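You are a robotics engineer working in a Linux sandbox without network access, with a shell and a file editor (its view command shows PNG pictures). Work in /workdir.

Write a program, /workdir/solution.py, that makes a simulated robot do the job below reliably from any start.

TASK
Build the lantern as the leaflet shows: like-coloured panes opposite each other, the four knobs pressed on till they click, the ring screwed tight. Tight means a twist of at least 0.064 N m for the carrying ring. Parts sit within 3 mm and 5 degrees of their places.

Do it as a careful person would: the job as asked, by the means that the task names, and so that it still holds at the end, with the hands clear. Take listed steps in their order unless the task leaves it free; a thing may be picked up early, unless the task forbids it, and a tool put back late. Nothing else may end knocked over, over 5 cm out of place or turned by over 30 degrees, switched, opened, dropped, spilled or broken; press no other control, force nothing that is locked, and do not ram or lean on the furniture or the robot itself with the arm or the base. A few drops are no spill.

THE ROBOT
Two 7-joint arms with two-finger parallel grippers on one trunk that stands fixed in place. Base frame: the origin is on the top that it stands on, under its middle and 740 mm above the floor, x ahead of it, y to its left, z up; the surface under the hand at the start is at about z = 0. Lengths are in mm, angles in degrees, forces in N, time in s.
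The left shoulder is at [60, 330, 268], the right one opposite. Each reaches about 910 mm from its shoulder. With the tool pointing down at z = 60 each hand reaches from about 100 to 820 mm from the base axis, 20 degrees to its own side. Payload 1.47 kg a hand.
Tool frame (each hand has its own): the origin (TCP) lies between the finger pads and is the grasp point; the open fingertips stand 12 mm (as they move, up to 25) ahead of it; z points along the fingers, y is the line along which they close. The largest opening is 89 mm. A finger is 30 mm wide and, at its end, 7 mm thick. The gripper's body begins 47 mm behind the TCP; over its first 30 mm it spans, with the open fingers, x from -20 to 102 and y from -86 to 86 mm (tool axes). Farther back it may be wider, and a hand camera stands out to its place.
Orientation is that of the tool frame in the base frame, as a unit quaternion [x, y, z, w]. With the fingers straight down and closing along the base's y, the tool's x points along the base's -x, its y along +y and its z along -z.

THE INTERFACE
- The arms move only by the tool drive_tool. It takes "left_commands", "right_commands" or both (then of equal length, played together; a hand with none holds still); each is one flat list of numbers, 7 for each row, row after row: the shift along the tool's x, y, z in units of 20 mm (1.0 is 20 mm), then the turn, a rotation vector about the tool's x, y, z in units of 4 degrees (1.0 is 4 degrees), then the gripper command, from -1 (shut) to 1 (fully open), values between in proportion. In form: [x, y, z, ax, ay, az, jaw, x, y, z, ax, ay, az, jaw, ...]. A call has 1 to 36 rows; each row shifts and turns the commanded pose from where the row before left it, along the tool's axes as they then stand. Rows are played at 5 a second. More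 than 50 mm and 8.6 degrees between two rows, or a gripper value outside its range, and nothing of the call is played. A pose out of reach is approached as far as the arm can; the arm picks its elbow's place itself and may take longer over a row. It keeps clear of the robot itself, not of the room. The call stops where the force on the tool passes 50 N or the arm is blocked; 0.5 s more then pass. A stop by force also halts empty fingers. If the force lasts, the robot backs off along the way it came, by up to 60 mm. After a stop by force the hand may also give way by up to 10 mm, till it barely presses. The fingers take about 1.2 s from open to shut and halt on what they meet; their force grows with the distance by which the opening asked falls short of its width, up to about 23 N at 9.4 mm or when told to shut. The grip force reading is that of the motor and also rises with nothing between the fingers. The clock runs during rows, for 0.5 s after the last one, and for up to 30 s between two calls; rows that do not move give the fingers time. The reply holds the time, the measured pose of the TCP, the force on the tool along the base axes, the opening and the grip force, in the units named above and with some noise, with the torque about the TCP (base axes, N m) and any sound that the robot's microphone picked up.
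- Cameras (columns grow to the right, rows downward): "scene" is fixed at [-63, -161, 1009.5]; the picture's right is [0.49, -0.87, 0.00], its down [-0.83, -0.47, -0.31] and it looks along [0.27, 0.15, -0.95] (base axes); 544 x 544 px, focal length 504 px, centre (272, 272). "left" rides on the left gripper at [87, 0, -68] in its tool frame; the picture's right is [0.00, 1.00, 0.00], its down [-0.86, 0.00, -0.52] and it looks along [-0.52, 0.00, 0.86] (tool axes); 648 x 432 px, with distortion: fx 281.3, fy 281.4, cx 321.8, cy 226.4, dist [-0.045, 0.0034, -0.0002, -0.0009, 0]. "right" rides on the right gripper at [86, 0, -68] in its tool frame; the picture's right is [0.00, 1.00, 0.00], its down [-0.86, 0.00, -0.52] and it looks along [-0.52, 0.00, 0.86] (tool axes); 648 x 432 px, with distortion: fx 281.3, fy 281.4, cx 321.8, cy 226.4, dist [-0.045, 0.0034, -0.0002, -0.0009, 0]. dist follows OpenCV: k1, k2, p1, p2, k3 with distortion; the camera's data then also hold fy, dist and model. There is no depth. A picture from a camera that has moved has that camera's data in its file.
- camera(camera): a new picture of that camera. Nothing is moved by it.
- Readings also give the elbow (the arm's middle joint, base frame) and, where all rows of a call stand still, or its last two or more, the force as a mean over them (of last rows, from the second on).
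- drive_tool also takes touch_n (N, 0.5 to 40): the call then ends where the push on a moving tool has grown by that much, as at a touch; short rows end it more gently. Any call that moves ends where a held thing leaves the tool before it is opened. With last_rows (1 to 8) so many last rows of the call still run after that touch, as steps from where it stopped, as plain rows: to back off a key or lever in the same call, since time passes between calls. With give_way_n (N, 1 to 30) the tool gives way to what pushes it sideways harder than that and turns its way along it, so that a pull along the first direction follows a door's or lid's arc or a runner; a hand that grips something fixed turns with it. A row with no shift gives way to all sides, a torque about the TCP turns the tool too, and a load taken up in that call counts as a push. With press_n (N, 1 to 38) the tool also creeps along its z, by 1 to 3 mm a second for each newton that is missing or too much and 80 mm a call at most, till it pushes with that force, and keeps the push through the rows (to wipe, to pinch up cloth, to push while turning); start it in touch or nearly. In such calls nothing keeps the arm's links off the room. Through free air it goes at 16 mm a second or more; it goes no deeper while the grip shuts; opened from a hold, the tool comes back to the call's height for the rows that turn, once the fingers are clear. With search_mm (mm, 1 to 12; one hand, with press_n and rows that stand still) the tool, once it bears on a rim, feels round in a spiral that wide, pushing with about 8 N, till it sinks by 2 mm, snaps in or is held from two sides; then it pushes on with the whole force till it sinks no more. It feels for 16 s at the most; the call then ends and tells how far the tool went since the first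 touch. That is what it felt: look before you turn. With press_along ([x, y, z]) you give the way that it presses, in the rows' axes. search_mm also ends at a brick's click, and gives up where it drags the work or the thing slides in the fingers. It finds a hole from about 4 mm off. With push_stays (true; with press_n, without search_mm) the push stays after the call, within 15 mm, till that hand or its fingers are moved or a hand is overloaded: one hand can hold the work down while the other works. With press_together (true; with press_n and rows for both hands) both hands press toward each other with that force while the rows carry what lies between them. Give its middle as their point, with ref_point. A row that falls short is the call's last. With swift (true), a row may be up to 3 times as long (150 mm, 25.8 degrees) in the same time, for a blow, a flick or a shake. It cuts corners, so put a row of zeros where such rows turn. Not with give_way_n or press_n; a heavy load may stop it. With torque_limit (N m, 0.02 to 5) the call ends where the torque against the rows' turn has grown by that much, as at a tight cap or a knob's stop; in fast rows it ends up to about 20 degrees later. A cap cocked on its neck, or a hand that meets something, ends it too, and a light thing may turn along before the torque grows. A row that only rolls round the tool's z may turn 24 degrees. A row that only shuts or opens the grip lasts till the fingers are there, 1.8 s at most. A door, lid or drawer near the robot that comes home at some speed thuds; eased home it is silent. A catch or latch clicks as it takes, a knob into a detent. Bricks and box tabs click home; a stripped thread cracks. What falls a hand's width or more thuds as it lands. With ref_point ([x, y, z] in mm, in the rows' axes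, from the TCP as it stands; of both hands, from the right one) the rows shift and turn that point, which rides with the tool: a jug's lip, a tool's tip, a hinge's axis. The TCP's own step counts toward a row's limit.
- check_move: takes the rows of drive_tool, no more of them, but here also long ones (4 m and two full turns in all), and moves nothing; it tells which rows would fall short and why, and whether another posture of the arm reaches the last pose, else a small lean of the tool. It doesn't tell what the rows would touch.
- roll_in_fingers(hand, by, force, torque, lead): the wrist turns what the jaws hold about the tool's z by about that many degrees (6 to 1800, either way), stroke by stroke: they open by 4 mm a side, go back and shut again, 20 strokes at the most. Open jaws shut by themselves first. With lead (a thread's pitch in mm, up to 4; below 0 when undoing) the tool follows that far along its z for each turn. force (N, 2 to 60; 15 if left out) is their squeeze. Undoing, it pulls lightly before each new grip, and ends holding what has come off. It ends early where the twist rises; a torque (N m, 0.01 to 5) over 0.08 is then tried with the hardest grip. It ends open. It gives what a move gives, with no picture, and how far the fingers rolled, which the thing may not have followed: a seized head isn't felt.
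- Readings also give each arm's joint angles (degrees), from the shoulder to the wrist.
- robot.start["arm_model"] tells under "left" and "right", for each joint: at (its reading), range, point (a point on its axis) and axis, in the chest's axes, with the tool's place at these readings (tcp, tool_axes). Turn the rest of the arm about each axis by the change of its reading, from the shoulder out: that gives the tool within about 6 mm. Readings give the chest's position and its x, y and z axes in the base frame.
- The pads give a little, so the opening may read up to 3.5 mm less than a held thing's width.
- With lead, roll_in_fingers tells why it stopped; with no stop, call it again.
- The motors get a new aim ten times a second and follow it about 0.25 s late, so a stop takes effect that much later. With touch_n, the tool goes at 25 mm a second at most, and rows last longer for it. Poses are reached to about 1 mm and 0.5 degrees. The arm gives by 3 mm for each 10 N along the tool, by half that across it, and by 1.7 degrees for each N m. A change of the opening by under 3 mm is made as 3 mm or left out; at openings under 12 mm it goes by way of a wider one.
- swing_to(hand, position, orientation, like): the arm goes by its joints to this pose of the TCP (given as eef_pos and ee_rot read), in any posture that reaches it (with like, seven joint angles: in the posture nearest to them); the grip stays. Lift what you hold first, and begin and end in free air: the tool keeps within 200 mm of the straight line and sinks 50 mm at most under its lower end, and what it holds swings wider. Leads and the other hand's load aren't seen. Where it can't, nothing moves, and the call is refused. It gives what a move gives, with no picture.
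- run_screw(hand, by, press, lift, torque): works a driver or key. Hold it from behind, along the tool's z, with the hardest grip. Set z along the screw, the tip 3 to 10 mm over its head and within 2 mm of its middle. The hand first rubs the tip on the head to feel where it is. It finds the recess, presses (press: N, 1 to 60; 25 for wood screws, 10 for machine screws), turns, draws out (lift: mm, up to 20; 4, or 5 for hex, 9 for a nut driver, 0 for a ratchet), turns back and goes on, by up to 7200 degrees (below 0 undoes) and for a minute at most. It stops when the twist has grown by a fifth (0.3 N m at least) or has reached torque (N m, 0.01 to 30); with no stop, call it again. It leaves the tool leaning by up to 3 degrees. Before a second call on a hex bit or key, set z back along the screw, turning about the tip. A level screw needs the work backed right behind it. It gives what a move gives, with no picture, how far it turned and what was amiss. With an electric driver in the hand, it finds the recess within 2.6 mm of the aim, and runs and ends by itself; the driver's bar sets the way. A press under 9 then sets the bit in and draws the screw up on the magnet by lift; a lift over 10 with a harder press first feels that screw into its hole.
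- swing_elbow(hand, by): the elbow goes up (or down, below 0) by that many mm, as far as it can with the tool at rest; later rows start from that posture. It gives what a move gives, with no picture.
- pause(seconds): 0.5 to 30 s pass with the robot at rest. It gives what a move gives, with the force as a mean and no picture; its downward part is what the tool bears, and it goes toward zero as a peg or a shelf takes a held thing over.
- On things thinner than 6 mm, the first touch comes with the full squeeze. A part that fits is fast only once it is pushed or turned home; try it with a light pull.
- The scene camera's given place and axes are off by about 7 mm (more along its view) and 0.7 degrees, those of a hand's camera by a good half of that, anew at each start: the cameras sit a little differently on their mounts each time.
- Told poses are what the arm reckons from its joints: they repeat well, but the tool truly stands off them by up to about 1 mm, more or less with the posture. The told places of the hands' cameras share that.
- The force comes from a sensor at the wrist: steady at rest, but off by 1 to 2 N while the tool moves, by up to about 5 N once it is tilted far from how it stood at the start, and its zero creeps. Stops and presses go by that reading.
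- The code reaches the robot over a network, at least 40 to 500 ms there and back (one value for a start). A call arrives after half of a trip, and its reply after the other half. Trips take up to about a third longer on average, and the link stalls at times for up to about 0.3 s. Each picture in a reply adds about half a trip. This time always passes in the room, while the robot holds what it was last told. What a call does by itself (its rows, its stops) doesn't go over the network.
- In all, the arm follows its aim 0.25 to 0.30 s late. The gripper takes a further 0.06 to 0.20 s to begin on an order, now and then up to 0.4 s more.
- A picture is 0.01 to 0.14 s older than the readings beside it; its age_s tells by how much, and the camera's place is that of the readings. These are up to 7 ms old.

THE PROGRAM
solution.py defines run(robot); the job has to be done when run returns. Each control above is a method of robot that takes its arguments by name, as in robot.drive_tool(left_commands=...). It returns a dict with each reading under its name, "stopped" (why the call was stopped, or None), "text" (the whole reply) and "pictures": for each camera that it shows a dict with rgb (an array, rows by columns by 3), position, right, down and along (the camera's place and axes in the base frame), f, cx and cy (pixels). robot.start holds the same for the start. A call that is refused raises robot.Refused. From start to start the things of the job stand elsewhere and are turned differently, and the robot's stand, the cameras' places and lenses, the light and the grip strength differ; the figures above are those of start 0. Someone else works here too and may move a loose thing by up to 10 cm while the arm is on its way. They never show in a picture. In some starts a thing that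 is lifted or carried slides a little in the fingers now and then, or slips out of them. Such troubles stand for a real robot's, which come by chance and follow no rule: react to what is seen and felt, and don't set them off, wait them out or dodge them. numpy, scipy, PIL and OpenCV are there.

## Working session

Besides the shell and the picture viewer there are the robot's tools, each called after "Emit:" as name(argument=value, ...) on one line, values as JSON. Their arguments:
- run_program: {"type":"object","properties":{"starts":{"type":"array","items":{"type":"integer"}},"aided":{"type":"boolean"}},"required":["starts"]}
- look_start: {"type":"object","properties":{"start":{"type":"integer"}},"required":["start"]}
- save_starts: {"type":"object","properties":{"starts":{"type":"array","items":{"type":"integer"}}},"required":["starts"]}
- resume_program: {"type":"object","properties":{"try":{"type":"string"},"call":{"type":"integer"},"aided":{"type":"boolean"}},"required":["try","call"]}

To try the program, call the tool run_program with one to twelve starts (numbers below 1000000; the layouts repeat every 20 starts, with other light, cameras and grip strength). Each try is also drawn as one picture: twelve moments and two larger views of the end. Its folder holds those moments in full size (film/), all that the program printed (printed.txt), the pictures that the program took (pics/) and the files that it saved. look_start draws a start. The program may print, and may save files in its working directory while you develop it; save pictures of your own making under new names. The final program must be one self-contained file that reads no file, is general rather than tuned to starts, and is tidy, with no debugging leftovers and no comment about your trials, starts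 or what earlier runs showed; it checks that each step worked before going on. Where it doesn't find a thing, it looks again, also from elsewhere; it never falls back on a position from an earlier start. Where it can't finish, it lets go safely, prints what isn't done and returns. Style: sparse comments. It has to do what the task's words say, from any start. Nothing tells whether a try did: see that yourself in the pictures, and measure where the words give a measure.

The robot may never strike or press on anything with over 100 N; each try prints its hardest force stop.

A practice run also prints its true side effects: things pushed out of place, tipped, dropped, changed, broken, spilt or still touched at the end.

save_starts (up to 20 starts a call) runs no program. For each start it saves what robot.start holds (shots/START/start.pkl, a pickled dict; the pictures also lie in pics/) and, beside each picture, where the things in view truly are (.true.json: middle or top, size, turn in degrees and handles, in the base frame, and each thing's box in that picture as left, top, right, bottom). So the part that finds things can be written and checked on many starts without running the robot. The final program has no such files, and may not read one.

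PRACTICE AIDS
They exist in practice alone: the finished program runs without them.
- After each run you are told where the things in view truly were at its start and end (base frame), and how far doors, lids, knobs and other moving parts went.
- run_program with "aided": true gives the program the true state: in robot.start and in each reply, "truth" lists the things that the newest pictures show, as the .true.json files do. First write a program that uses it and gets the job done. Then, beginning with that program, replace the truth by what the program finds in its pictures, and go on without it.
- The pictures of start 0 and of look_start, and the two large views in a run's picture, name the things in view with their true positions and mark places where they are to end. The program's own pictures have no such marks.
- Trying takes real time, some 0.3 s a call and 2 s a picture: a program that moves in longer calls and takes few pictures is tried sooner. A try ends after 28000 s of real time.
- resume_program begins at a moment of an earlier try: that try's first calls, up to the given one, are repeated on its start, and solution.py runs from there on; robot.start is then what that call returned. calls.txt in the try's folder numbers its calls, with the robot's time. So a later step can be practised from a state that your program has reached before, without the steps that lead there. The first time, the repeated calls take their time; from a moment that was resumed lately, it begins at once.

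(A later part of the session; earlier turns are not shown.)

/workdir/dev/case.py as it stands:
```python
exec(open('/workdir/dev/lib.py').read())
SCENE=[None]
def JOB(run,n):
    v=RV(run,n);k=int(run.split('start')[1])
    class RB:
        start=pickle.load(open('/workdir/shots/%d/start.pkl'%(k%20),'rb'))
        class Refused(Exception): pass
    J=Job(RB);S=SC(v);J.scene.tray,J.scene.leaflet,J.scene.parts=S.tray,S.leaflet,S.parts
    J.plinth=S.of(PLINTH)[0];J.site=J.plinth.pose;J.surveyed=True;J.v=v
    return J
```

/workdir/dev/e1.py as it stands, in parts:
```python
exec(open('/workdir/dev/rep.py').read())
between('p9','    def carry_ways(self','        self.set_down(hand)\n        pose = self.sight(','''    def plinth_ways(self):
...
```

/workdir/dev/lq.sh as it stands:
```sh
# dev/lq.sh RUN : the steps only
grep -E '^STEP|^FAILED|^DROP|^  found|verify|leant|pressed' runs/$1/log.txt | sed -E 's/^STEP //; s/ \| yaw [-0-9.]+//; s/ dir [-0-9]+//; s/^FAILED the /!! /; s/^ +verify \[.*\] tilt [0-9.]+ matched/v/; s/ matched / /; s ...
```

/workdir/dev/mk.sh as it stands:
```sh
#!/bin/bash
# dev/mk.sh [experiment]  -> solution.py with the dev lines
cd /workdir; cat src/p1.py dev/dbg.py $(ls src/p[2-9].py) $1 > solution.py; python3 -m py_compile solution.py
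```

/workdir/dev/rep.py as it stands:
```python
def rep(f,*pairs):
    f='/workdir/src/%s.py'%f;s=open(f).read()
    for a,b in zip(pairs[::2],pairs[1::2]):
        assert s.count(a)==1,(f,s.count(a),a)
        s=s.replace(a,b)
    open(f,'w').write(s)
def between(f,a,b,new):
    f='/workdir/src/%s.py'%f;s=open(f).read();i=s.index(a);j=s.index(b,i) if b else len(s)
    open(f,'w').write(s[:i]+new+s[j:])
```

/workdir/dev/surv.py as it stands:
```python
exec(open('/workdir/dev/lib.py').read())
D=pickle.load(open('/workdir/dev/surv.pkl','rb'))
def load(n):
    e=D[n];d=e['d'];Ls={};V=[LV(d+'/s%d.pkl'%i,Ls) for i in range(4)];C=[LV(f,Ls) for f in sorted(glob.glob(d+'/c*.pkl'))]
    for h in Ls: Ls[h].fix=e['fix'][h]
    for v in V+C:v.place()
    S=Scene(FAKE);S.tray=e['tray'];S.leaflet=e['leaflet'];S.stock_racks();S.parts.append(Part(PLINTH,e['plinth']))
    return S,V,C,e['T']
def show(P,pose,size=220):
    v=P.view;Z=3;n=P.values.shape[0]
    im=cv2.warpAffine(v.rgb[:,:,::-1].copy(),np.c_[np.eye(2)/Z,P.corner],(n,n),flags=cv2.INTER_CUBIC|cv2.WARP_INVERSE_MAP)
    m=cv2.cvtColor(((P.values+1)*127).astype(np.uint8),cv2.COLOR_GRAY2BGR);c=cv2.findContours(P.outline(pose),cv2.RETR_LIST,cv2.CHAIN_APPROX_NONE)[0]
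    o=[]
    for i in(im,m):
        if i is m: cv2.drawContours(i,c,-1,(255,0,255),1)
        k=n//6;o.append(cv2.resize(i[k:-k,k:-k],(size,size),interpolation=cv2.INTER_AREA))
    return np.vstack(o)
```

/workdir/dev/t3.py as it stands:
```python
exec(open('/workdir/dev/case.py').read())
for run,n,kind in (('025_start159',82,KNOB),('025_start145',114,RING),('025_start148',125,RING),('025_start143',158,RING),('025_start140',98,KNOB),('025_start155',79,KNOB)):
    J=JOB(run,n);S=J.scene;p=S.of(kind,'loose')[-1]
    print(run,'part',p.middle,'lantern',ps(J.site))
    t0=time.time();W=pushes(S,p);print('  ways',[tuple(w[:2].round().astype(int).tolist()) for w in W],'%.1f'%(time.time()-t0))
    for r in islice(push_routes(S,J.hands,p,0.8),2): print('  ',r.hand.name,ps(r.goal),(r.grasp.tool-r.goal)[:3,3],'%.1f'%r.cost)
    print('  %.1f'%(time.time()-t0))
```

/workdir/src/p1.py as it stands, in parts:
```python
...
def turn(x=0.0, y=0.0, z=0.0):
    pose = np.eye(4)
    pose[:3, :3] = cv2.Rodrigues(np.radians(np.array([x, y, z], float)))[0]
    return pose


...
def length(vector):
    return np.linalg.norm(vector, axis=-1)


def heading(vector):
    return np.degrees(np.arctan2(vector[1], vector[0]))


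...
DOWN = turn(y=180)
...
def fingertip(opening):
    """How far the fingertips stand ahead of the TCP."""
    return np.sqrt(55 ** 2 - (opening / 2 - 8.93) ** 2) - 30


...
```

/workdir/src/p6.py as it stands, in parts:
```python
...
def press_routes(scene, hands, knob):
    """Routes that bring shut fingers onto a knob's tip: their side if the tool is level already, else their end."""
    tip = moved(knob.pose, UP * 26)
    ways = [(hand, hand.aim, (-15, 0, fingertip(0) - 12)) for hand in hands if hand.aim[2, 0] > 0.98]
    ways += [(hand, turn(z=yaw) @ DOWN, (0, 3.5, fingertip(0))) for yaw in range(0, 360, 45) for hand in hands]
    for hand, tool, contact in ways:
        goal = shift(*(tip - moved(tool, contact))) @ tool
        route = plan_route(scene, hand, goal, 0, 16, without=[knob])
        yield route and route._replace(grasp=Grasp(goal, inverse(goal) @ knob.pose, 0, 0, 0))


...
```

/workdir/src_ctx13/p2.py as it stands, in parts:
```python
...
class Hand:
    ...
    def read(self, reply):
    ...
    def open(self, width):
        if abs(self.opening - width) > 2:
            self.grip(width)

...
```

```bash
cd /workdir; cat > dev/t2.py <<'E'
exec(open('/workdir/dev/rep.py').read())
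rep('p6',"""    ways += [(hand, turn(z=yaw) @ DOWN, (0, 3.5, fingertip(0))) for yaw in range(0, 360, 45) for hand in hands]
""","""    # Under a push the arm gives way outward; the finger's width is laid that way.
    ways += [(hand, turn(z=heading(tip - hand.base) + yaw) @ DOWN, (0, 3.5, fingertip(0)))
             for yaw in (0, 180, 30, 210, -30, 150, 90, 270) for hand in sorted(hands, key=lambda hand: length(tip - hand.base))]
""")
E
python3 dev/t2.py; bash dev/lq.sh 025_start154 | cut -c1-2500; grep -h -B8 -A3 -m1 "was stopped" runs/025_*/log.txt | cut -c1-200; grep -l "was stopped" runs/025_*/log.txt
```

```text
survey @0;plan @80;tidy plinth @80;set_plinth @80;tidy burner @131;fetch burner @131;fetch burner @144;mount burner @166;v 0.51;[post 0.53][post 0.56]fetch post @249;mount post @268;!! post slipped;search post @272;found post (356.4 159.8 39.3 tilt 88.9) 0.68;found post (355.6 159.6 39.1 tilt 89.6) 0.61;fetch post @301;hand_over left post @333;separate right @361;mount post @367;v 0.44;[post 0.50]tidy pane @418;[pane 0.51]v 0.61;[pane 0.74][pane 0.77][pane 0.72]tidy roof @580;fetch roof @580;mount roof @586;v 0.79;fetch knob @586;fetch knob @586;mount knob @586;click knob @586;fetch knob @586;put_down left @718;!! knob slipped;search knob @786;fetch knob @800;fetch knob @812;mount knob @827;click knob @849;fetch knob @860;put_down left @906;!! knob slipped;search knob @917;fetch knob @933;fetch knob @952;mount knob @974;click knob @994;fetch knob @1006;FAILED no hand can get there;fetch knob @1028;FAILED no knob can be taken;fetch knob @1028;put_down left @1128;fetch knob @1144;fetch knob @1158;mount knob @1176;click knob @1193;fetch ring @1204;!! fingers missed the ring;fetch ring @1247;put_down left @1307;fetch ring @1322;fetch ring @1333;mount ring @1354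;screw ring @1376;
  169.0 r [428.2  47.4  35.8] e [0.1 0.9 0.5] F [ 0.5  0.3 -0.2] Tz 0.01 op 52.8 {'touch_n': 5}
  171.0 r [428.1  47.3  35.5] e [-0.   0.8  0.2] F [ 0.2  0.5 -0.1] Tz 0.01 op 41.6 
  171.8 r [428.1  47.3  35.5] e [-0.   0.8  0.2] F [0.4 0.4 0. ] Tz 0.0 op 41.6 
  173.4 r [428.1  47.   55.7] e [-0.   0.5  0.4] F [ 0.1  0.8 -0.6] Tz 0.0 op 23.9  stopped in row 4 (right hand): the held thing left the tool
FAILED the burner slipped
STEP search burner @158
 route right cost 0.3 (382.0 43.4 207.2 | yaw 180.0 tilt 172.0 dir 180) [  47.    9.    0.  107.    6.   70. -136.]
  178.1 r [404.2  44.5 131.4] e [ 22.2   1.1 -75.8] F [ 0.8  0.4 -0.8] Tz 0.01 op 0.0  stopped in row 3 (right hand): the held thing left the tool
FAILED the right hand was stopped (stopped in row 3 (right hand): the held thing left the tool; the commanded pose is now the measured one)
STEP fetch burner @158
 route right cost 3.4 (190.0 -49.1 217.2 | yaw 90.0 tilt 149.0 dir 90) [ 49. -56.   7. 168.  33.  46. -55.]
  179.3 r [428.3  46.3  84.9] e [ 0.2 -0.2 -0.4] F [ 0.6  0.8 -0.5] Tz 0.0 op 0.0 
runs/025_start148/log.txt
```

```bash
cd /workdir; export OMP_NUM_THREADS=1 OPENBLAS_NUM_THREADS=1; (timeout 500 python3 dev/mock.py 20 21 22 23 24 25 26 27 > /tmp/a1 2>&1 &  timeout 500 python3 dev/mock.py 28 29 30 31 32 34 35 36 38 39 > /tmp/a2 2>&1; wait); cut -c1-420 /tmp/a1 /tmp/a2
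```

```text
Traceback (most recent call last):
  File "/workdir/dev/mock.py", line 56, in <module>
    try: J.build();r='OK'
         ~~~~~~~^^
  File "/workdir/src/p9.py", line 363, in build
    step[0](*step[1:])
    ~~~~~~~^^^^^^^^^^^
  File "/workdir/dev/mock.py", line 26, in survey
    S,V,C,T=load(s.n)
            ~~~~^^^^^
  File "<string>", line 4, in load
  File "<string>", line 11, in LV
FileNotFoundError: [Errno 2] No such file or directory: 'runs/007_start20/s0.pkl'
Traceback (most recent call last):
  File "/workdir/dev/mock.py", line 56, in <module>
    try: J.build();r='OK'
         ~~~~~~~^^
  File "/workdir/src/p9.py", line 363, in build
    step[0](*step[1:])
    ~~~~~~~^^^^^^^^^^^
  File "/workdir/dev/mock.py", line 26, in survey
    S,V,C,T=load(s.n)
            ~~~~^^^^^
  File "<string>", line 4, in load
  File "<string>", line 11, in LV
FileNotFoundError: [Errno 2] No such file or directory: 'runs/007_start28/s0.pkl'
```

```bash
cd /workdir; bash dev/mk.sh; python3 dev/t3.py | grep -v ways | cut -c1-140 | head -12; python3 -m pyflakes solution.py 2>/dev/null | head; df -h /workdir | tail -1
```

```text
025_start159 part [296.44  80.9   20.  ] lantern (300.0 157.5 12.0 | yaw 0.6 tilt 0.0 dir 0)
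   left (260.4 68.4 41.9 | yaw 165.0 tilt 149.7 dir 96) [111.08 -29.76   0.  ] 0.3
   right (260.4 68.4 41.9 | yaw 165.0 tilt 149.7 dir 96) [111.08 -29.76   0.  ] 3.0
  5.2
025_start145 part [427.53  40.62   6.3 ] lantern (308.4 -15.8 12.0 | yaw 1.6 tilt 0.0 dir 0)
   left (428.7 -2.3 29.5 | yaw -88.5 tilt 168.0 dir -88) [ -3.09 114.96   0.  ] 2.9
   right (428.7 -2.3 29.5 | yaw -88.5 tilt 168.0 dir -88) [ -3.09 114.96   0.  ] 5.0
  3.2
025_start148 part [405.02 -75.6   11.24] lantern (277.5 -62.1 12.0 | yaw 2.3 tilt 0.0 dir 0)
   left (416.8 -114.3 27.7 | yaw -88.7 tilt 166.0 dir -179) [ -2.55 114.97   0.  ] 3.1
   right (416.8 -114.3 27.7 | yaw -88.7 tilt 166.0 dir -179) [ -2.55 114.97   0.  ] 2.5
  8.9
/dev/vda        252G  7.9G   74G  10% /
```

Emit:
run_program(starts=[140,143,145,148,155,159,161,162,164,166,169,177], aided=true)

```text
start 140: the program ran to its end; ended at 1782 s after 1027 calls; force stops 0; side effects: none; picture: runs/027_start140/film.png
truly, at the start (base frame, mm): lantern plinth middle [205.0, 35.0, 34.0], turned -179.0 degrees; copper oil burner middle [431.0, 267.0, 19.0], turned -70.0 degrees; grooved post middle [351.0, 416.0, 78.0], turned -90.0 degrees; red jali pane middle [321.0, -67.0, 63.0], turned 0.0 degrees; grooved post middle [351.0, 366.0, 78.0], turned -90.0 degrees; green jali pane middle [321.0, -167.0, 63.0], turned 0.0 degrees; grooved post middle [351.0, 316.0, 78.0], turned -90.0 degrees; red jali pane middle [321.0, -117.0, 63.0], turned 0.0 degrees; grooved post middle [351.0, 266.0, 78.0], turned -90.0 degrees; green jali pane middle [321.0, -217.0, 63.0], turned 0.0 degrees; domed lantern roof middle [231.0, 346.0, 53.0], turned -90.0 degrees; acorn knob middle [411.0, -235.0, 10.0], turned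 -8.0 degrees; acorn knob middle [143.0, -276.0, 8.0], turned -167.0 degrees; acorn knob middle [238.0, -132.0, 20.0], turned -138.0 degrees; acorn knob middle [345.0, -284.0, 8.0], turned 120.0 degrees; carrying ring middle [327.0, 167.0, 18.0], turned -89.0 degrees
truly, at the end (base frame, mm): lantern plinth middle [291.0, 56.0, 34.0], turned 180.0 degrees; red jali pane middle [248.0, 56.0, 97.0], turned 89.0 degrees; grooved post middle [248.0, 99.0, 96.0], turned -90.0 degrees; green jali pane middle [292.0, 98.0, 97.0], turned -1.0 degrees; grooved post middle [248.0, 13.0, 96.0], turned 180.0 degrees; grooved post middle [335.0, 98.0, 96.0], turned -90.0 degrees; domed lantern roof middle [291.0, 56.0, 178.0], turned -91.0 degrees; acorn knob middle [248.0, 99.0, 161.0], turned 109.0 degrees; acorn knob middle [248.0, 13.0, 161.0], turned 179.0 degrees; acorn knob middle [334.0, 13.0, 161.0], turned -116.0 degrees; acorn knob middle [335.0, 99.0, 161.0], turned 33.0 degrees; carrying ring middle [291.0, 56.0, 224.0], turned -134.0 degrees

start 143: the program ran to its end; ended at 1628 s after 870 calls; force stops 0; side effects: none; picture: runs/027_start143/film.png
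truly, at the start (base frame, mm): lantern plinth middle [194.0, -71.0, 31.0], turned -177.0 degrees; copper oil burner middle [341.0, 179.0, 28.0], turned 150.0 degrees; grooved post middle [401.0, 416.0, 78.0], turned -90.0 degrees; red jali pane middle [371.0, -72.0, 62.0], turned 0.0 degrees; grooved post middle [401.0, 366.0, 78.0], turned -90.0 degrees; green jali pane middle [372.0, -172.0, 62.0], turned 0.0 degrees; grooved post middle [401.0, 316.0, 78.0], turned -90.0 degrees; red jali pane middle [371.0, -122.0, 62.0], turned 0.0 degrees; grooved post middle [401.0, 266.0, 78.0], turned -90.0 degrees; green jali pane middle [372.0, -222.0, 62.0], turned 0.0 degrees; domed lantern roof middle [281.0, 346.0, 53.0], turned -90.0 degrees; acorn knob middle [305.0, -236.0, 20.0], turned -100.0 degrees; acorn knob middle [195.0, 147.0, 8.0], turned 88.0 degrees; acorn knob middle [406.0, -250.0, 20.0], turned -94.0 degrees; acorn knob middle [188.0, 116.0, 8.0], turned 122.0 degrees; carrying ring middle [434.0, 115.0, 18.0], turned 74.0 degrees
truly, at the end (base frame, mm): lantern plinth middle [332.0, 56.0, 34.0], turned -180.0 degrees; red jali pane middle [288.0, 56.0, 97.0], turned 90.0 degrees; grooved post middle [289.0, 13.0, 96.0], turned -180.0 degrees; grooved post middle [288.0, 99.0, 96.0], turned -90.0 degrees; domed lantern roof middle [332.0, 56.0, 178.0], turned -91.0 degrees; acorn knob middle [374.0, 99.0, 161.0], turned 48.0 degrees; acorn knob middle [375.0, 13.0, 161.0], turned -73.0 degrees; acorn knob middle [288.0, 99.0, 161.0], turned 135.0 degrees; acorn knob middle [289.0, 13.0, 161.0], turned 148.0 degrees; carrying ring middle [332.0, 56.0, 224.0], turned 136.0 degrees

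start 145: the program ran to its end; ended at 1301 s after 813 calls; force stops 0; side effects: none; picture: runs/027_start145/film.png
truly, at the start (base frame, mm): lantern plinth middle [238.0, -8.0, 34.0], turned -89.0 degrees; copper oil burner middle [421.0, 190.0, 19.0], turned -82.0 degrees; grooved post middle [340.0, 315.0, 78.0], turned -89.0 degrees; red jali pane middle [323.0, -169.0, 63.0], turned 1.0 degrees; grooved post middle [342.0, 265.0, 78.0], turned -89.0 degrees; green jali pane middle [325.0, -269.0, 63.0], turned 1.0 degrees; grooved post middle [343.0, 215.0, 78.0], turned -89.0 degrees; red jali pane middle [324.0, -219.0, 63.0], turned 1.0 degrees; grooved post middle [344.0, 165.0, 78.0], turned -89.0 degrees; green jali pane middle [326.0, -319.0, 63.0], turned 1.0 degrees; domed lantern roof middle [222.0, 242.0, 53.0], turned -89.0 degrees; acorn knob middle [184.0, -99.0, 20.0], turned 117.0 degrees; acorn knob middle [218.0, 96.0, 20.0], turned -102.0 degrees; acorn knob middle [249.0, -141.0, 20.0], turned 119.0 degrees; acorn knob middle [267.0, -355.0, 20.0], turned -136.0 degrees; carrying ring middle [282.0, 118.0, 18.0], turned 133.0 degrees
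truly, at the end (base frame, mm): lantern plinth middle [309.0, -16.0, 34.0], turned -89.0 degrees; grooved post middle [264.0, 26.0, 96.0], turned -89.0 degrees; red jali pane middle [266.0, -17.0, 97.0], turned 91.0 degrees; grooved post middle [266.0, -60.0, 96.0], turned -179.0 degrees; grooved post middle [350.0, 28.0, 96.0], turned -88.0 degrees; grooved post middle [353.0, -58.0, 96.0], turned -89.0 degrees; domed lantern roof middle [308.0, -16.0, 178.0], turned -90.0 degrees; acorn knob middle [353.0, -58.0, 161.0], turned -70.0 degrees; acorn knob middle [350.0, 28.0, 161.0], turned 95.0 degrees; acorn knob middle [266.0, -60.0, 161.0], turned -62.0 degrees; acorn knob middle [264.0, 26.0, 161.0], turned 101.0 degrees; carrying ring middle [308.0, -16.0, 224.0], turned -25.0 degrees

start 148: the program ran to its end; ended at 1572 s after 1019 calls; force stops 0; side effects: none; picture: runs/027_start148/film.png
truly, at the start (base frame, mm): lantern plinth middle [221.0, -78.0, 34.0], turned -55.0 degrees; copper oil burner middle [421.0, 44.0, 19.0], turned -67.0 degrees; grooved post middle [342.0, 268.0, 78.0], turned -89.0 degrees; red jali pane middle [322.0, -216.0, 63.0], turned 1.0 degrees; grooved post middle [343.0, 218.0, 78.0], turned -89.0 degrees; green jali pane middle [324.0, -316.0, 63.0], turned 1.0 degrees; grooved post middle [344.0, 168.0, 78.0], turned -89.0 degrees; red jali pane middle [323.0, -266.0, 63.0], turned 1.0 degrees; grooved post middle [345.0, 118.0, 78.0], turned -89.0 degrees; green jali pane middle [325.0, -366.0, 63.0], turned 1.0 degrees; domed lantern roof middle [224.0, 195.0, 53.0], turned -89.0 degrees; acorn knob middle [184.0, -237.0, 20.0], turned 35.0 degrees; acorn knob middle [204.0, -293.0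, 20.0], turned 76.0 degrees; acorn knob middle [255.0, -210.0, 20.0], turned -76.0 degrees; acorn knob middle [362.0, -402.0, 20.0], turned 139.0 degrees; carrying ring middle [404.0, -76.0, 13.0], turned 108.0 degrees
truly, at the end (base frame, mm): lantern plinth middle [279.0, -63.0, 34.0], turned -88.0 degrees; grooved post middle [235.0, -21.0, 96.0], turned -179.0 degrees; red jali pane middle [236.0, -64.0, 97.0], turned -89.0 degrees; grooved post middle [237.0, -107.0, 96.0], turned -88.0 degrees; domed lantern roof middle [279.0, -63.0, 178.0], turned -90.0 degrees; acorn knob middle [237.0, -107.0, 161.0], turned -71.0 degrees; acorn knob middle [321.0, -19.0, 161.0], turned 13.0 degrees; acorn knob middle [323.0, -105.0, 161.0], turned -160.0 degrees; acorn knob middle [235.0, -21.0, 161.0], turned 95.0 degrees; carrying ring middle [279.0, -63.0, 224.0], turned -43.0 degrees

start 155: the program ran to its end; ended at 1674 s after 1026 calls; force stops 0; side effects: none; picture: runs/027_start155/film.png
truly, at the start (base frame, mm): lantern plinth middle [241.0, -4.0, 34.0], turned -90.0 degrees; copper oil burner middle [434.0, -80.0, 18.0], turned 111.0 degrees; grooved post middle [351.0, 316.0, 78.0], turned -90.0 degrees; red jali pane middle [321.0, -167.0, 63.0], turned 0.0 degrees; grooved post middle [351.0, 266.0, 78.0], turned -90.0 degrees; green jali pane middle [321.0, -267.0, 63.0], turned 0.0 degrees; grooved post middle [351.0, 216.0, 78.0], turned -90.0 degrees; red jali pane middle [321.0, -217.0, 63.0], turned 0.0 degrees; grooved post middle [351.0, 166.0, 78.0], turned -90.0 degrees; green jali pane middle [321.0, -317.0, 63.0], turned 0.0 degrees; domed lantern roof middle [231.0, 246.0, 53.0], turned -90.0 degrees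; acorn knob middle [168.0, -154.0, 20.0], turned -147.0 degrees; acorn knob middle [223.0, 101.0, 20.0], turned -145.0 degrees; acorn knob middle [173.0, -352.0, 20.0], turned -60.0 degrees; acorn knob middle [202.0, -264.0, 20.0], turned 88.0 degrees; carrying ring middle [410.0, -148.0, 13.0], turned 139.0 degrees
truly, at the end (base frame, mm): lantern plinth middle [281.0, -23.0, 34.0], turned -90.0 degrees; grooved post middle [239.0, 19.0, 96.0], turned -90.0 degrees; red jali pane middle [238.0, -23.0, 97.0], turned -91.0 degrees; grooved post middle [238.0, -67.0, 96.0], turned 180.0 degrees; green jali pane middle [282.0, 19.0, 97.0], turned 0.0 degrees; grooved post middle [325.0, 20.0, 96.0], turned -90.0 degrees; domed lantern roof middle [282.0, -23.0, 178.0], turned -91.0 degrees; acorn knob middle [325.0, 20.0, 161.0], turned 96.0 degrees; acorn knob middle [325.0, -66.0, 161.0], turned -71.0 degrees; acorn knob middle [239.0, 19.0, 161.0], turned 49.0 degrees; acorn knob middle [238.0, -67.0, 161.0], turned 54.0 degrees; carrying ring middle [282.0, -23.0, 224.0], turned -1.0 degrees

start 159: the program ran to its end; ended at 1628 s after 980 calls; force stops 0; side effects: none; picture: runs/027_start159/film.png
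truly, at the start (base frame, mm): lantern plinth middle [218.0, 174.0, 34.0], turned 7.0 degrees; copper oil burner middle [478.0, 171.0, 18.0], turned 42.0 degrees; grooved post middle [401.0, 416.0, 78.0], turned -90.0 degrees; red jali pane middle [371.0, -67.0, 63.0], turned 0.0 degrees; grooved post middle [401.0, 366.0, 78.0], turned -90.0 degrees; green jali pane middle [371.0, -167.0, 63.0], turned 0.0 degrees; grooved post middle [401.0, 316.0, 78.0], turned -90.0 degrees; red jali pane middle [371.0, -117.0, 63.0], turned 0.0 degrees; grooved post middle [401.0, 266.0, 78.0], turned -90.0 degrees; green jali pane middle [371.0, -217.0, 63.0], turned 0.0 degrees; domed lantern roof middle [281.0, 346.0, 53.0], turned -90.0 degrees; acorn knob middle [212.0, -244.0, 20.0], turned 137.0 degrees; acorn knob middle [438.0, -254.0, 20.0], turned -96.0 degrees; acorn knob middle [166.0, 24.0, 8.0], turned 9.0 degrees; acorn knob middle [308.0, 65.0, 20.0], turned -104.0 degrees; carrying ring middle [462.0, -99.0, 13.0], turned 55.0 degrees
truly, at the end (base frame, mm): lantern plinth middle [300.0, 158.0, 34.0], turned 0.0 degrees; grooved post middle [256.0, 201.0, 96.0], turned 180.0 degrees; red jali pane middle [257.0, 158.0, 97.0], turned 90.0 degrees; grooved post middle [256.0, 115.0, 96.0], turned -90.0 degrees; domed lantern roof middle [300.0, 158.0, 178.0], turned -91.0 degrees; acorn knob middle [256.0, 201.0, 161.0], turned -72.0 degrees; acorn knob middle [343.0, 115.0, 161.0], turned -58.0 degrees; acorn knob middle [343.0, 201.0, 161.0], turned 177.0 degrees; acorn knob middle [256.0, 115.0, 161.0], turned -100.0 degrees; carrying ring middle [300.0, 158.0, 224.0], turned -135.0 degrees

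start 161: the program ran to its end; ended at 1274 s after 868 calls; force stops 0; side effects: none; picture: runs/027_start161/film.png
truly, at the start (base frame, mm): lantern plinth middle [226.0, 157.0, 34.0], turned 46.0 degrees; copper oil burner middle [398.0, 159.0, 28.0], turned -170.0 degrees; grooved post middle [393.0, 470.0, 78.0], turned -89.0 degrees; red jali pane middle [372.0, -14.0, 63.0], turned 1.0 degrees; grooved post middle [394.0, 420.0, 78.0], turned -89.0 degrees; green jali pane middle [374.0, -114.0, 63.0], turned 1.0 degrees; grooved post middle [395.0, 370.0, 78.0], turned -89.0 degrees; red jali pane middle [373.0, -64.0, 63.0], turned 1.0 degrees; grooved post middle [396.0, 320.0, 78.0], turned -89.0 degrees; green jali pane middle [375.0, -164.0, 63.0], turned 1.0 degrees; domed lantern roof middle [274.0, 398.0, 53.0], turned -89.0 degrees; acorn knob middle [285.0, -111.0, 20.0], turned 146.0 degrees; acorn knob middle [249.0, -13.0, 20.0], turned 153.0 degrees; acorn knob middle [303.0, 14.0, 20.0], turned -160.0 degrees; acorn knob middle [298.0, -226.0, 8.0], turned -47.0 degrees; carrying ring middle [339.0, 303.0, 18.0], turned -147.0 degrees
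truly, at the end (base frame, mm): lantern plinth middle [290.0, 138.0, 34.0], turned 91.0 degrees; grooved post middle [333.0, 182.0, 96.0], turned -179.0 degrees; grooved post middle [247.0, 180.0, 96.0], turned -179.0 degrees; green jali pane middle [248.0, 138.0, 97.0], turned 91.0 degrees; red jali pane middle [290.0, 181.0, 97.0], turned 1.0 degrees; grooved post middle [248.0, 94.0, 96.0], turned -180.0 degrees; domed lantern roof middle [290.0, 138.0, 178.0], turned -180.0 degrees; acorn knob middle [335.0, 95.0, 161.0], turned -91.0 degrees; acorn knob middle [247.0, 181.0, 161.0], turned 65.0 degrees; acorn knob middle [333.0, 182.0, 161.0], turned -18.0 degrees; acorn knob middle [248.0, 94.0, 161.0], turned -55.0 degrees; carrying ring middle [290.0, 138.0, 224.0], turned -130.0 degrees

start 162: the program ran to its end; ended at 1265 s after 826 calls; force stops 0; side effects: none; picture: runs/027_start162/film.png
truly, at the start (base frame, mm): lantern plinth middle [189.0, 138.0, 34.0], turned -116.0 degrees; copper oil burner middle [350.0, 30.0, 28.0], turned -147.0 degrees; grooved post middle [347.0, 369.0, 78.0], turned -89.0 degrees; red jali pane middle [323.0, -114.0, 63.0], turned 1.0 degrees; grooved post middle [347.0, 319.0, 78.0], turned -89.0 degrees; green jali pane middle [324.0, -214.0, 63.0], turned 1.0 degrees; grooved post middle [348.0, 269.0, 78.0], turned -89.0 degrees; red jali pane middle [323.0, -164.0, 63.0], turned 1.0 degrees; grooved post middle [348.0, 219.0, 78.0], turned -89.0 degrees; green jali pane middle [324.0, -264.0, 63.0], turned 1.0 degrees; domed lantern roof middle [227.0, 298.0, 53.0], turned -89.0 degrees; acorn knob middle [223.0, -235.0, 20.0], turned -145.0 degrees; acorn knob middle [251.0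, -87.0, 20.0], turned -116.0 degrees; acorn knob middle [267.0, -327.0, 8.0], turned -103.0 degrees; carrying ring middle [408.0, 128.0, 13.0], turned -121.0 degrees; jali lantern leaflet middle [577.0, -22.0, 133.0], turned -91.0 degrees
truly, at the end (base frame, mm): lantern plinth middle [259.0, 119.0, 34.0], turned -90.0 degrees; grooved post middle [301.0, 75.0, 96.0], turned -91.0 degrees; red jali pane middle [258.0, 76.0, 97.0], turned -1.0 degrees; grooved post middle [215.0, 76.0, 96.0], turned -90.0 degrees; grooved post middle [302.0, 162.0, 96.0], turned -90.0 degrees; green jali pane middle [301.0, 119.0, 97.0], turned 90.0 degrees; domed lantern roof middle [258.0, 119.0, 178.0], turned -91.0 degrees; acorn knob middle [301.0, 75.0, 161.0], turned -94.0 degrees; acorn knob middle [216.0, 162.0, 161.0], turned 71.0 degrees; acorn knob middle [302.0, 162.0, 161.0], turned 56.0 degrees; acorn knob middle [215.0, 76.0, 161.0], turned -69.0 degrees; carrying ring middle [258.0, 119.0, 224.0], turned 172.0 degrees

start 164: the program ran to its end; ended at 584 s after 375 calls; force stops 0; side effects: none; picture: runs/027_start164/film.png
truly, at the start (base frame, mm): lantern plinth middle [232.0, 163.0, 34.0], turned 37.0 degrees; copper oil burner middle [349.0, 24.0, 28.0], turned 111.0 degrees; grooved post middle [395.0, 415.0, 78.0], turned -88.0 degrees; red jali pane middle [380.0, -69.0, 63.0], turned 2.0 degrees; grooved post middle [397.0, 365.0, 78.0], turned -88.0 degrees; green jali pane middle [383.0, -169.0, 63.0], turned 2.0 degrees; grooved post middle [398.0, 315.0, 78.0], turned -88.0 degrees; red jali pane middle [382.0, -119.0, 63.0], turned 2.0 degrees; grooved post middle [400.0, 265.0, 78.0], turned -88.0 degrees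; green jali pane middle [385.0, -219.0, 63.0], turned 2.0 degrees; domed lantern roof middle [278.0, 341.0, 53.0], turned -88.0 degrees; acorn knob middle [207.0, -156.0, 8.0], turned -100.0 degrees; acorn knob middle [200.0, 3.0, 8.0], turned -158.0 degrees; acorn knob middle [458.0, -239.0, 20.0], turned 180.0 degrees; acorn knob middle [274.0, -247.0, 20.0], turned 145.0 degrees; carrying ring middle [452.0, 267.0, 15.0], turned 37.0 degrees
truly, at the end (base frame, mm): lantern plinth middle [233.0, 164.0, 34.0], turned 37.0 degrees; copper oil burner middle [349.0, 24.0, 28.0], turned 111.0 degrees; grooved post middle [395.0, 415.0, 78.0], turned -88.0 degrees; red jali pane middle [380.0, -69.0, 63.0], turned 2.0 degrees; grooved post middle [397.0, 365.0, 78.0], turned -88.0 degrees; green jali pane middle [383.0, -169.0, 63.0], turned 2.0 degrees; grooved post middle [399.0, 315.0, 78.0], turned -88.0 degrees; red jali pane middle [382.0, -119.0, 63.0], turned 2.0 degrees; grooved post middle [400.0, 265.0, 78.0], turned -88.0 degrees; green jali pane middle [385.0, -219.0, 63.0], turned 2.0 degrees; domed lantern roof middle [278.0, 341.0, 53.0], turned -88.0 degrees; acorn knob middle [207.0, -156.0, 8.0], turned -100.0 degrees; acorn knob middle [249.0, 20.0, 20.0], turned 90.0 degrees; acorn knob middle [458.0, -239.0, 20.0], turned 180.0 degrees; acorn knob middle [274.0, -247.0, 20.0], turned 145.0 degrees; carrying ring middle [452.0, 267.0, 15.0], turned 37.0 degrees
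Not done: burner, post, pane, roof, knob, ring (the fingers meet something on the way to the plinth).

start 166: the program ran to its end; ended at 1432 s after 843 calls; force stops 0; side effects: none; picture: runs/027_start166/film.png
truly, at the start (base frame, mm): lantern plinth middle [266.0, 114.0, 34.0], turned 28.0 degrees; copper oil burner middle [435.0, 11.0, 28.0], turned -167.0 degrees; grooved post middle [401.0, 416.0, 78.0], turned -90.0 degrees; red jali pane middle [371.0, -71.0, 63.0], turned 0.0 degrees; grooved post middle [401.0, 366.0, 78.0], turned -90.0 degrees; green jali pane middle [371.0, -171.0, 63.0], turned 0.0 degrees; grooved post middle [401.0, 316.0, 78.0], turned -90.0 degrees; red jali pane middle [371.0, -121.0, 63.0], turned 0.0 degrees; grooved post middle [401.0, 266.0, 78.0], turned -90.0 degrees; green jali pane middle [371.0, -221.0, 63.0], turned 0.0 degrees; domed lantern roof middle [281.0, 346.0, 53.0], turned -90.0 degrees; acorn knob middle [227.0, -166.0, 20.0], turned -31.0 degrees; acorn knob middle [307.0, -106.0, 20.0], turned -59.0 degrees; acorn knob middle [303.0, -174.0, 20.0], turned -23.0 degrees; acorn knob middle [283.0, -19.0, 20.0], turned 35.0 degrees; carrying ring middle [466.0, 294.0, 6.0], turned 12.0 degrees
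truly, at the end (base frame, mm): lantern plinth middle [292.0, 126.0, 34.0], turned 1.0 degrees; grooved post middle [334.0, 169.0, 96.0], turned -90.0 degrees; red jali pane middle [249.0, 125.0, 97.0], turned 90.0 degrees; grooved post middle [248.0, 168.0, 96.0], turned -90.0 degrees; grooved post middle [249.0, 82.0, 96.0], turned -90.0 degrees; red jali pane middle [335.0, 126.0, 97.0], turned 90.0 degrees; grooved post middle [335.0, 83.0, 96.0], turned -89.0 degrees; domed lantern roof middle [292.0, 125.0, 178.0], turned -91.0 degrees; acorn knob middle [334.0, 169.0, 161.0], turned 34.0 degrees; acorn knob middle [249.0, 82.0, 161.0], turned -100.0 degrees; acorn knob middle [248.0, 168.0, 161.0], turned 73.0 degrees; acorn knob middle [335.0, 83.0, 161.0], turned -115.0 degrees; carrying ring middle [292.0, 125.0, 224.0], turned 171.0 degrees

start 169: the program ran to its end; ended at 1746 s after 931 calls; force stops 0; side effects: none; picture: runs/027_start169/film.png
truly, at the start (base frame, mm): lantern plinth middle [238.0, 41.0, 34.0], turned -88.0 degrees; copper oil burner middle [391.0, -67.0, 28.0], turned -38.0 degrees; grooved post middle [338.0, 364.0, 78.0], turned -88.0 degrees; red jali pane middle [323.0, -120.0, 63.0], turned 2.0 degrees; grooved post middle [340.0, 314.0, 78.0], turned -88.0 degrees; green jali pane middle [326.0, -220.0, 63.0], turned 2.0 degrees; grooved post middle [341.0, 264.0, 78.0], turned -88.0 degrees; red jali pane middle [325.0, -170.0, 63.0], turned 2.0 degrees; grooved post middle [343.0, 214.0, 78.0], turned -88.0 degrees; green jali pane middle [328.0, -270.0, 63.0], turned 2.0 degrees; domed lantern roof middle [220.0, 290.0, 53.0], turned -88.0 degrees; acorn knob middle [219.0, 137.0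, 20.0], turned 124.0 degrees; acorn knob middle [189.0, -70.0, 20.0], turned 173.0 degrees; acorn knob middle [257.0, -111.0, 20.0], turned 168.0 degrees; acorn knob middle [154.0, -241.0, 9.0], turned -171.0 degrees; carrying ring middle [364.0, 68.0, 18.0], turned 56.0 degrees
truly, at the end (base frame, mm): lantern plinth middle [259.0, 41.0, 34.0], turned -88.0 degrees; grooved post middle [215.0, 83.0, 96.0], turned -88.0 degrees; red jali pane middle [216.0, 40.0, 97.0], turned 91.0 degrees; grooved post middle [217.0, -3.0, 96.0], turned -89.0 degrees; green jali pane middle [258.0, 84.0, 97.0], turned 1.0 degrees; domed lantern roof middle [259.0, 41.0, 178.0], turned -90.0 degrees; acorn knob middle [301.0, 85.0, 161.0], turned 34.0 degrees; acorn knob middle [303.0, -1.0, 161.0], turned -115.0 degrees; acorn knob middle [217.0, -3.0, 161.0], turned -100.0 degrees; acorn knob middle [215.0, 83.0, 161.0], turned 74.0 degrees; carrying ring middle [259.0, 41.0, 224.0], turned -123.0 degrees

start 177: the program ran to its end; ended at 1544 s after 909 calls; force stops 0; side effects: none; picture: runs/027_start177/film.png
truly, at the start (base frame, mm): lantern plinth middle [182.0, 49.0, 34.0], turned 57.0 degrees; copper oil burner middle [338.0, 117.0, 28.0], turned 153.0 degrees; grooved post middle [352.0, 325.0, 78.0], turned -89.0 degrees; red jali pane middle [327.0, -159.0, 63.0], turned 1.0 degrees; grooved post middle [353.0, 275.0, 78.0], turned -89.0 degrees; green jali pane middle [328.0, -259.0, 63.0], turned 1.0 degrees; grooved post middle [353.0, 225.0, 78.0], turned -89.0 degrees; red jali pane middle [327.0, -209.0, 63.0], turned 1.0 degrees; grooved post middle [354.0, 175.0, 78.0], turned -89.0 degrees; green jali pane middle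 [328.0, -309.0, 63.0], turned 1.0 degrees; domed lantern roof middle [233.0, 254.0, 53.0], turned -89.0 degrees; acorn knob middle [176.0, -153.0, 20.0], turned -103.0 degrees; acorn knob middle [276.0, -339.0, 20.0], turned 175.0 degrees; acorn knob middle [191.0, -68.0, 20.0], turned -120.0 degrees; acorn knob middle [392.0, -337.0, 20.0], turned -167.0 degrees; carrying ring middle [406.0, 194.0, 15.0], turned -104.0 degrees
truly, at the end (base frame, mm): lantern plinth middle [295.0, -36.0, 34.0], turned 90.0 degrees; grooved post middle [252.0, -79.0, 96.0], turned 180.0 degrees; green jali pane middle [252.0, -36.0, 97.0], turned 89.0 degrees; grooved post middle [253.0, 7.0, 96.0], turned -90.0 degrees; red jali pane middle [296.0, 6.0, 97.0], turned -1.0 degrees; grooved post middle [339.0, 7.0, 96.0], turned -90.0 degrees; domed lantern roof middle [295.0, -36.0, 178.0], turned -92.0 degrees; acorn knob middle [252.0, -79.0, 161.0], turned -71.0 degrees; acorn knob middle [338.0, -80.0, 161.0], turned 54.0 degrees; acorn knob middle [253.0, 7.0, 161.0], turned 78.0 degrees; acorn knob middle [339.0, 7.0, 161.0], turned 117.0 degrees; carrying ring middle [295.0, -36.0, 224.0], turned 23.0 degrees
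```

```bash
cd /workdir; cp -r src src_run27; for s in 140 143 145 148 155 159 161 162 166 169 177; do echo -n "$s: "; grep -E "FAILED|TIDY|  push|DROP" runs/027_start$s/log.txt | sed -E 's/^FAILED (the )?//; s/ +/ /g' | cut -c1-60 | tr '\n' ';'; echo; done; bash dev/lq.sh 027_start164 | cut -c1-600; grep -E "plinth|calibrated|fingers|SITE|tray" runs/027_start164/log.txt | head -16 | cut -c1-170; sed -n '/STEP set_plinth/,$p' runs/027_start164/log.txt | head -32 | cut -c1-190
```

```text
140: TIDY ring [327.6 167.5 18.3];fingers meet something on the way to the knob;fingers meet something on the way to the knob;knob needs another grasp; push knob [ 140.2 -277.6 8. ] [-29.7 111.1 0. ];
143: TIDY knob [195. 148.5 8. ];TIDY knob [188.1 117.6 8. ];TIDY knob [195. 148.5 8. ];TIDY ring [433.7 114.9 18.3];knob is no longer where it was;knob slipped;
145: TIDY knob [183.8 -98.7 20. ];
148: TIDY knob [ 255.8 -210.5 20. ];knob is no longer where it was;TIDY knob [ 255.5 -210.1 20. ];TIDY ring [404.6 -75.4 11.8];TIDY burner [420.6 43.2 18.5];knob slipped;fingers missed the knob;knob is no longer where it was;
155: TIDY ring [ 411.4 -148. 15.1];TIDY burner [435.5 -80.3 18.5];knob is no longer where it was;knob slipped;knob is no longer where it was;knob is no longer where it was;ring slipped;
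159: TIDY knob [308.9 64.6 20. ];plinth slipped;knob slipped;knob slipped;
161: TIDY knob [250. -14.2 20. ];TIDY knob [305. 12.5 20. ];knob is no longer where it was;TIDY knob [364.6 47.3 20. ];
162: TIDY ring [408.1 130.9 13.6];burner is no longer where it was;fingers meet something on the way to the pane;
166: TIDY knob [283.5 -20.3 20. ];plinth slipped;ring slipped;ring does not go into its seat;
169: TIDY knob [188.7 -71. 20. ];TIDY knob [219.1 137.1 20. ];fingers missed the knob;TIDY knob [219.4 137. 20. ];knob is no longer where it was;TIDY knob [322.7 113.8 20. ];TIDY knob [ 257.2 -112.1 20. ];TIDY ring [364.4 68.6 18.3];knob slipped;
177: TIDY knob [190.5 -68.5 20. ];TIDY burner [337.5 116.6 28. ];burner is no longer where it was;post slipped;knob slipped;
survey @0;plan @94;tidy plinth @94;put_down left @149;tidy plinth @164;set_plinth @164;!! fingers meet something on the way to the plinth;set_plinth @171;!! fingers missed the plinth;search plinth @171;set_plinth @171;!! fingers missed the plinth;search plinth @171;set_plinth @171;!! fingers missed the plinth;search plinth @171;set_plinth @171;!! fingers missed the plinth;search plinth @171;set_plinth @171;!! fingers missed the plinth;search plinth @171;set_plinth @171;!! fingers missed the plinth;search plinth @171;set_plinth @171;!! fingers missed the plinth;search plinth @171;set_plinth @17
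  pic 001_fingers
  pic 002_fingers
fingers 0.796875 [ 7.4  0.7 -0.1 -0.3  0.2  0.3]
  pic 003_fingers
  pic 004_fingers
fingers 0.9609375 [-0.6  1.5 -7.9 -0.1  0.   0.2]
plinth 0.609646 0.800314465408805 (233.1 163.3 12.0 | yaw 37.2 tilt 0.3 dir -111)
plinth 0.8628266 0.5471698113207547 (232.0 160.3 10.2 | yaw 37.2 tilt 1.6 dir -178)
calibrated right 0.8345410628019324 [ 0.6  1.4 -6.8 -0.2 -0.9  0.2] (232.3 160.2 12.2 | yaw 37.3 tilt 0.8 dir 131)
plinth 0.8612991 0.7672955974842768 (232.4 162.2 12.9 | yaw 37.2 tilt 0.4 dir 165)
calibrated left 0.7644927536231884 [ 7.4  0.4 -0.5 -0.4  0.3  0.3] (232.4 162.3 12.8 | yaw 37.1 tilt 0.3 dir 171)
tray (335.7 93.0 0.0 | yaw 1.7 tilt 0.0 dir -175) leaflet (509.4 154.7 0.0 | yaw 3.7 tilt 0.0 dir 119)
SITE (294.0 151.9 12.0 | yaw 1.7 tilt 0.0 dir -175) plinth (232.4 162.3 12.8 | yaw 37.1 tilt 0.3 dir 171)
STEP tidy plinth @94
STEP tidy plinth @164
STEP set_plinth @164
STEP set_plinth @164
 route right cost 2.5 (232.1 162.3 75.4 | yaw -157.9 tilt 179.7 dir -9) [  71.   11.   -0.  108.   -0.   61. -131.]
  167.5 l [250.3  31.7 207.8] e [0.5 0.4 0.3] F [0.2 0.  0.1] Tz 0.0 op 40.0 
  170.8 l [249.9 540.5 400.4] e [-0.1  0.5  0.4] F [ 0.1 -0.1 -0.2] Tz 0.0 op 40.0 {'swing': [-17.0, -38.0, -19.0, 120.0, -11.0, 97.0, -153.0]}
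  174.3 r [232.7 162.  202.5] e [ 0.6 -0.3  0.4] F [ 0.2 -0.1 -0.2] Tz -0.01 op 88.8 {'swing': [71.0, 11.0, -0.0, 108.0, -0.0, 61.0, -131.0]}
  176.8 r [232.7 161.9 202.5] e [ 0.6 -0.4  0.4] F [ 0.2 -0.1  0. ] Tz -0.01 op 54.8 
  178.4 r [232.2 161.9 125.3] e [ 0.1 -0.4 -0.1] F [ 0.2 -0.1  0.1] Tz 0.0 op 54.8 
  pic 026_grab_plinth
  sight plinth (231.5 160.5 12.7 | yaw 37.3 tilt 0.4 dir 178) matched 0.84
  loose plinth at [231.4 160.5  34.2] tilt 0 dir 178 TRUE d [-0.6 -2.5  0.2] tilt 0 yaw 37.0
  179.7 r [232.9 163.5 125.8] e [1.7 3.  0.4] F [ 0.2 -0.2  0. ] Tz -0.01 op 54.8 
  180.8 r [232.8 163.1 107.7] e [ 1.6  2.6 -0.2] F [ 0.3 -0.1  0.1] Tz 0.0 op 54.8 
  183.4 r [232.9 163.8  75.5] e [1.7 3.3 0.1] F [ 0.3 -0.3  0.1] Tz 0.0 op 54.8 {'touch_n': 5}
FAILED the fingers meet something on the way to the plinth
STEP set_plinth @171
 route right cost 0.4 (231.2 160.5 75.3 | yaw 172.3 tilt 179.6 dir -2) [  71.   11.   -0.  108.   -0.   61. -101.]
  187.5 r [232.5 163.4 126. ] e [1.3 2.9 0.6] F [ 0.4 -0.3 -0.3] Tz 0.0 op 54.8 
  188.7 r [233.8 164.6 202.7] e [1.7 2.3 0.6] F [ 0.  -0.3  0.4] Tz 0.0 op 54.8 
  190.2 r [230.8 160.4 202.1] e [-0.4 -0.1  0. ] F [0.5 0.1 0. ] Tz 0.0 op 54.8 {'swing': [71.0, 11.0, -0.0, 108.0, -0.0, 61.0, -101.0]}
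  191.9 r [231.4 160.3 124.7] e [ 0.2 -0.2 -0.6] F [ 0.3  0.  -0.1] Tz 0.0 op 54.8 
  pic 027_grab_plinth
  sight plinth (231.8 160.9 12.8 | yaw 37.4 tilt 0.4 dir 177) matched 0.85
  loose plinth at [231.6 161.   34.3] tilt 0 dir 177 TRUE d [-0.4 -2.   0.3] tilt 0 yaw 37.0
  193.2 r [232.8 162.3 126.4] e [1.5 1.3 1.1] F [ 0.3 -0.1 -0.2] Tz 0.0 op 54.8 
  194.4 r [232.8 162.1 108.6] e [1.5 1.1 0.8] F [0.3 0.  0. ] Tz 0.0 op 54.8 
  197.1 r [232.8 162.1  76.3] e [1.5 1.1 1. ] F [ 0.  -0.1  0.1] Tz 0.0 op 54.8 {'touch_n': 5}
  199.9 r [233.4 161.8  80.2] e [2.1 0.8 4.9] F [0.5 0.7 0. ] Tz -0.01 op 0.0  stopped in row 1 (right hand): the held thing left the tool
  200.8 r [233.5 161.7  80.5] e [ 0.1 -0.1  0.3] F [0.5 0.  0. ] Tz 0.0 op 0.0 
  202.6 r [233.5 161.8  80.5] e [0.1 0.  0.3] F [ 0.5 -0.1  0.1] Tz 0.0 op 54.0 
FAILED the fingers missed the plinth
STEP search plinth @171
 route right cost 0.3 (193.7 161.0 207.2 | yaw 180.0 tilt 172.0 dir 180) [  71.   10.    0.  106.    8.   66. -112.]
```

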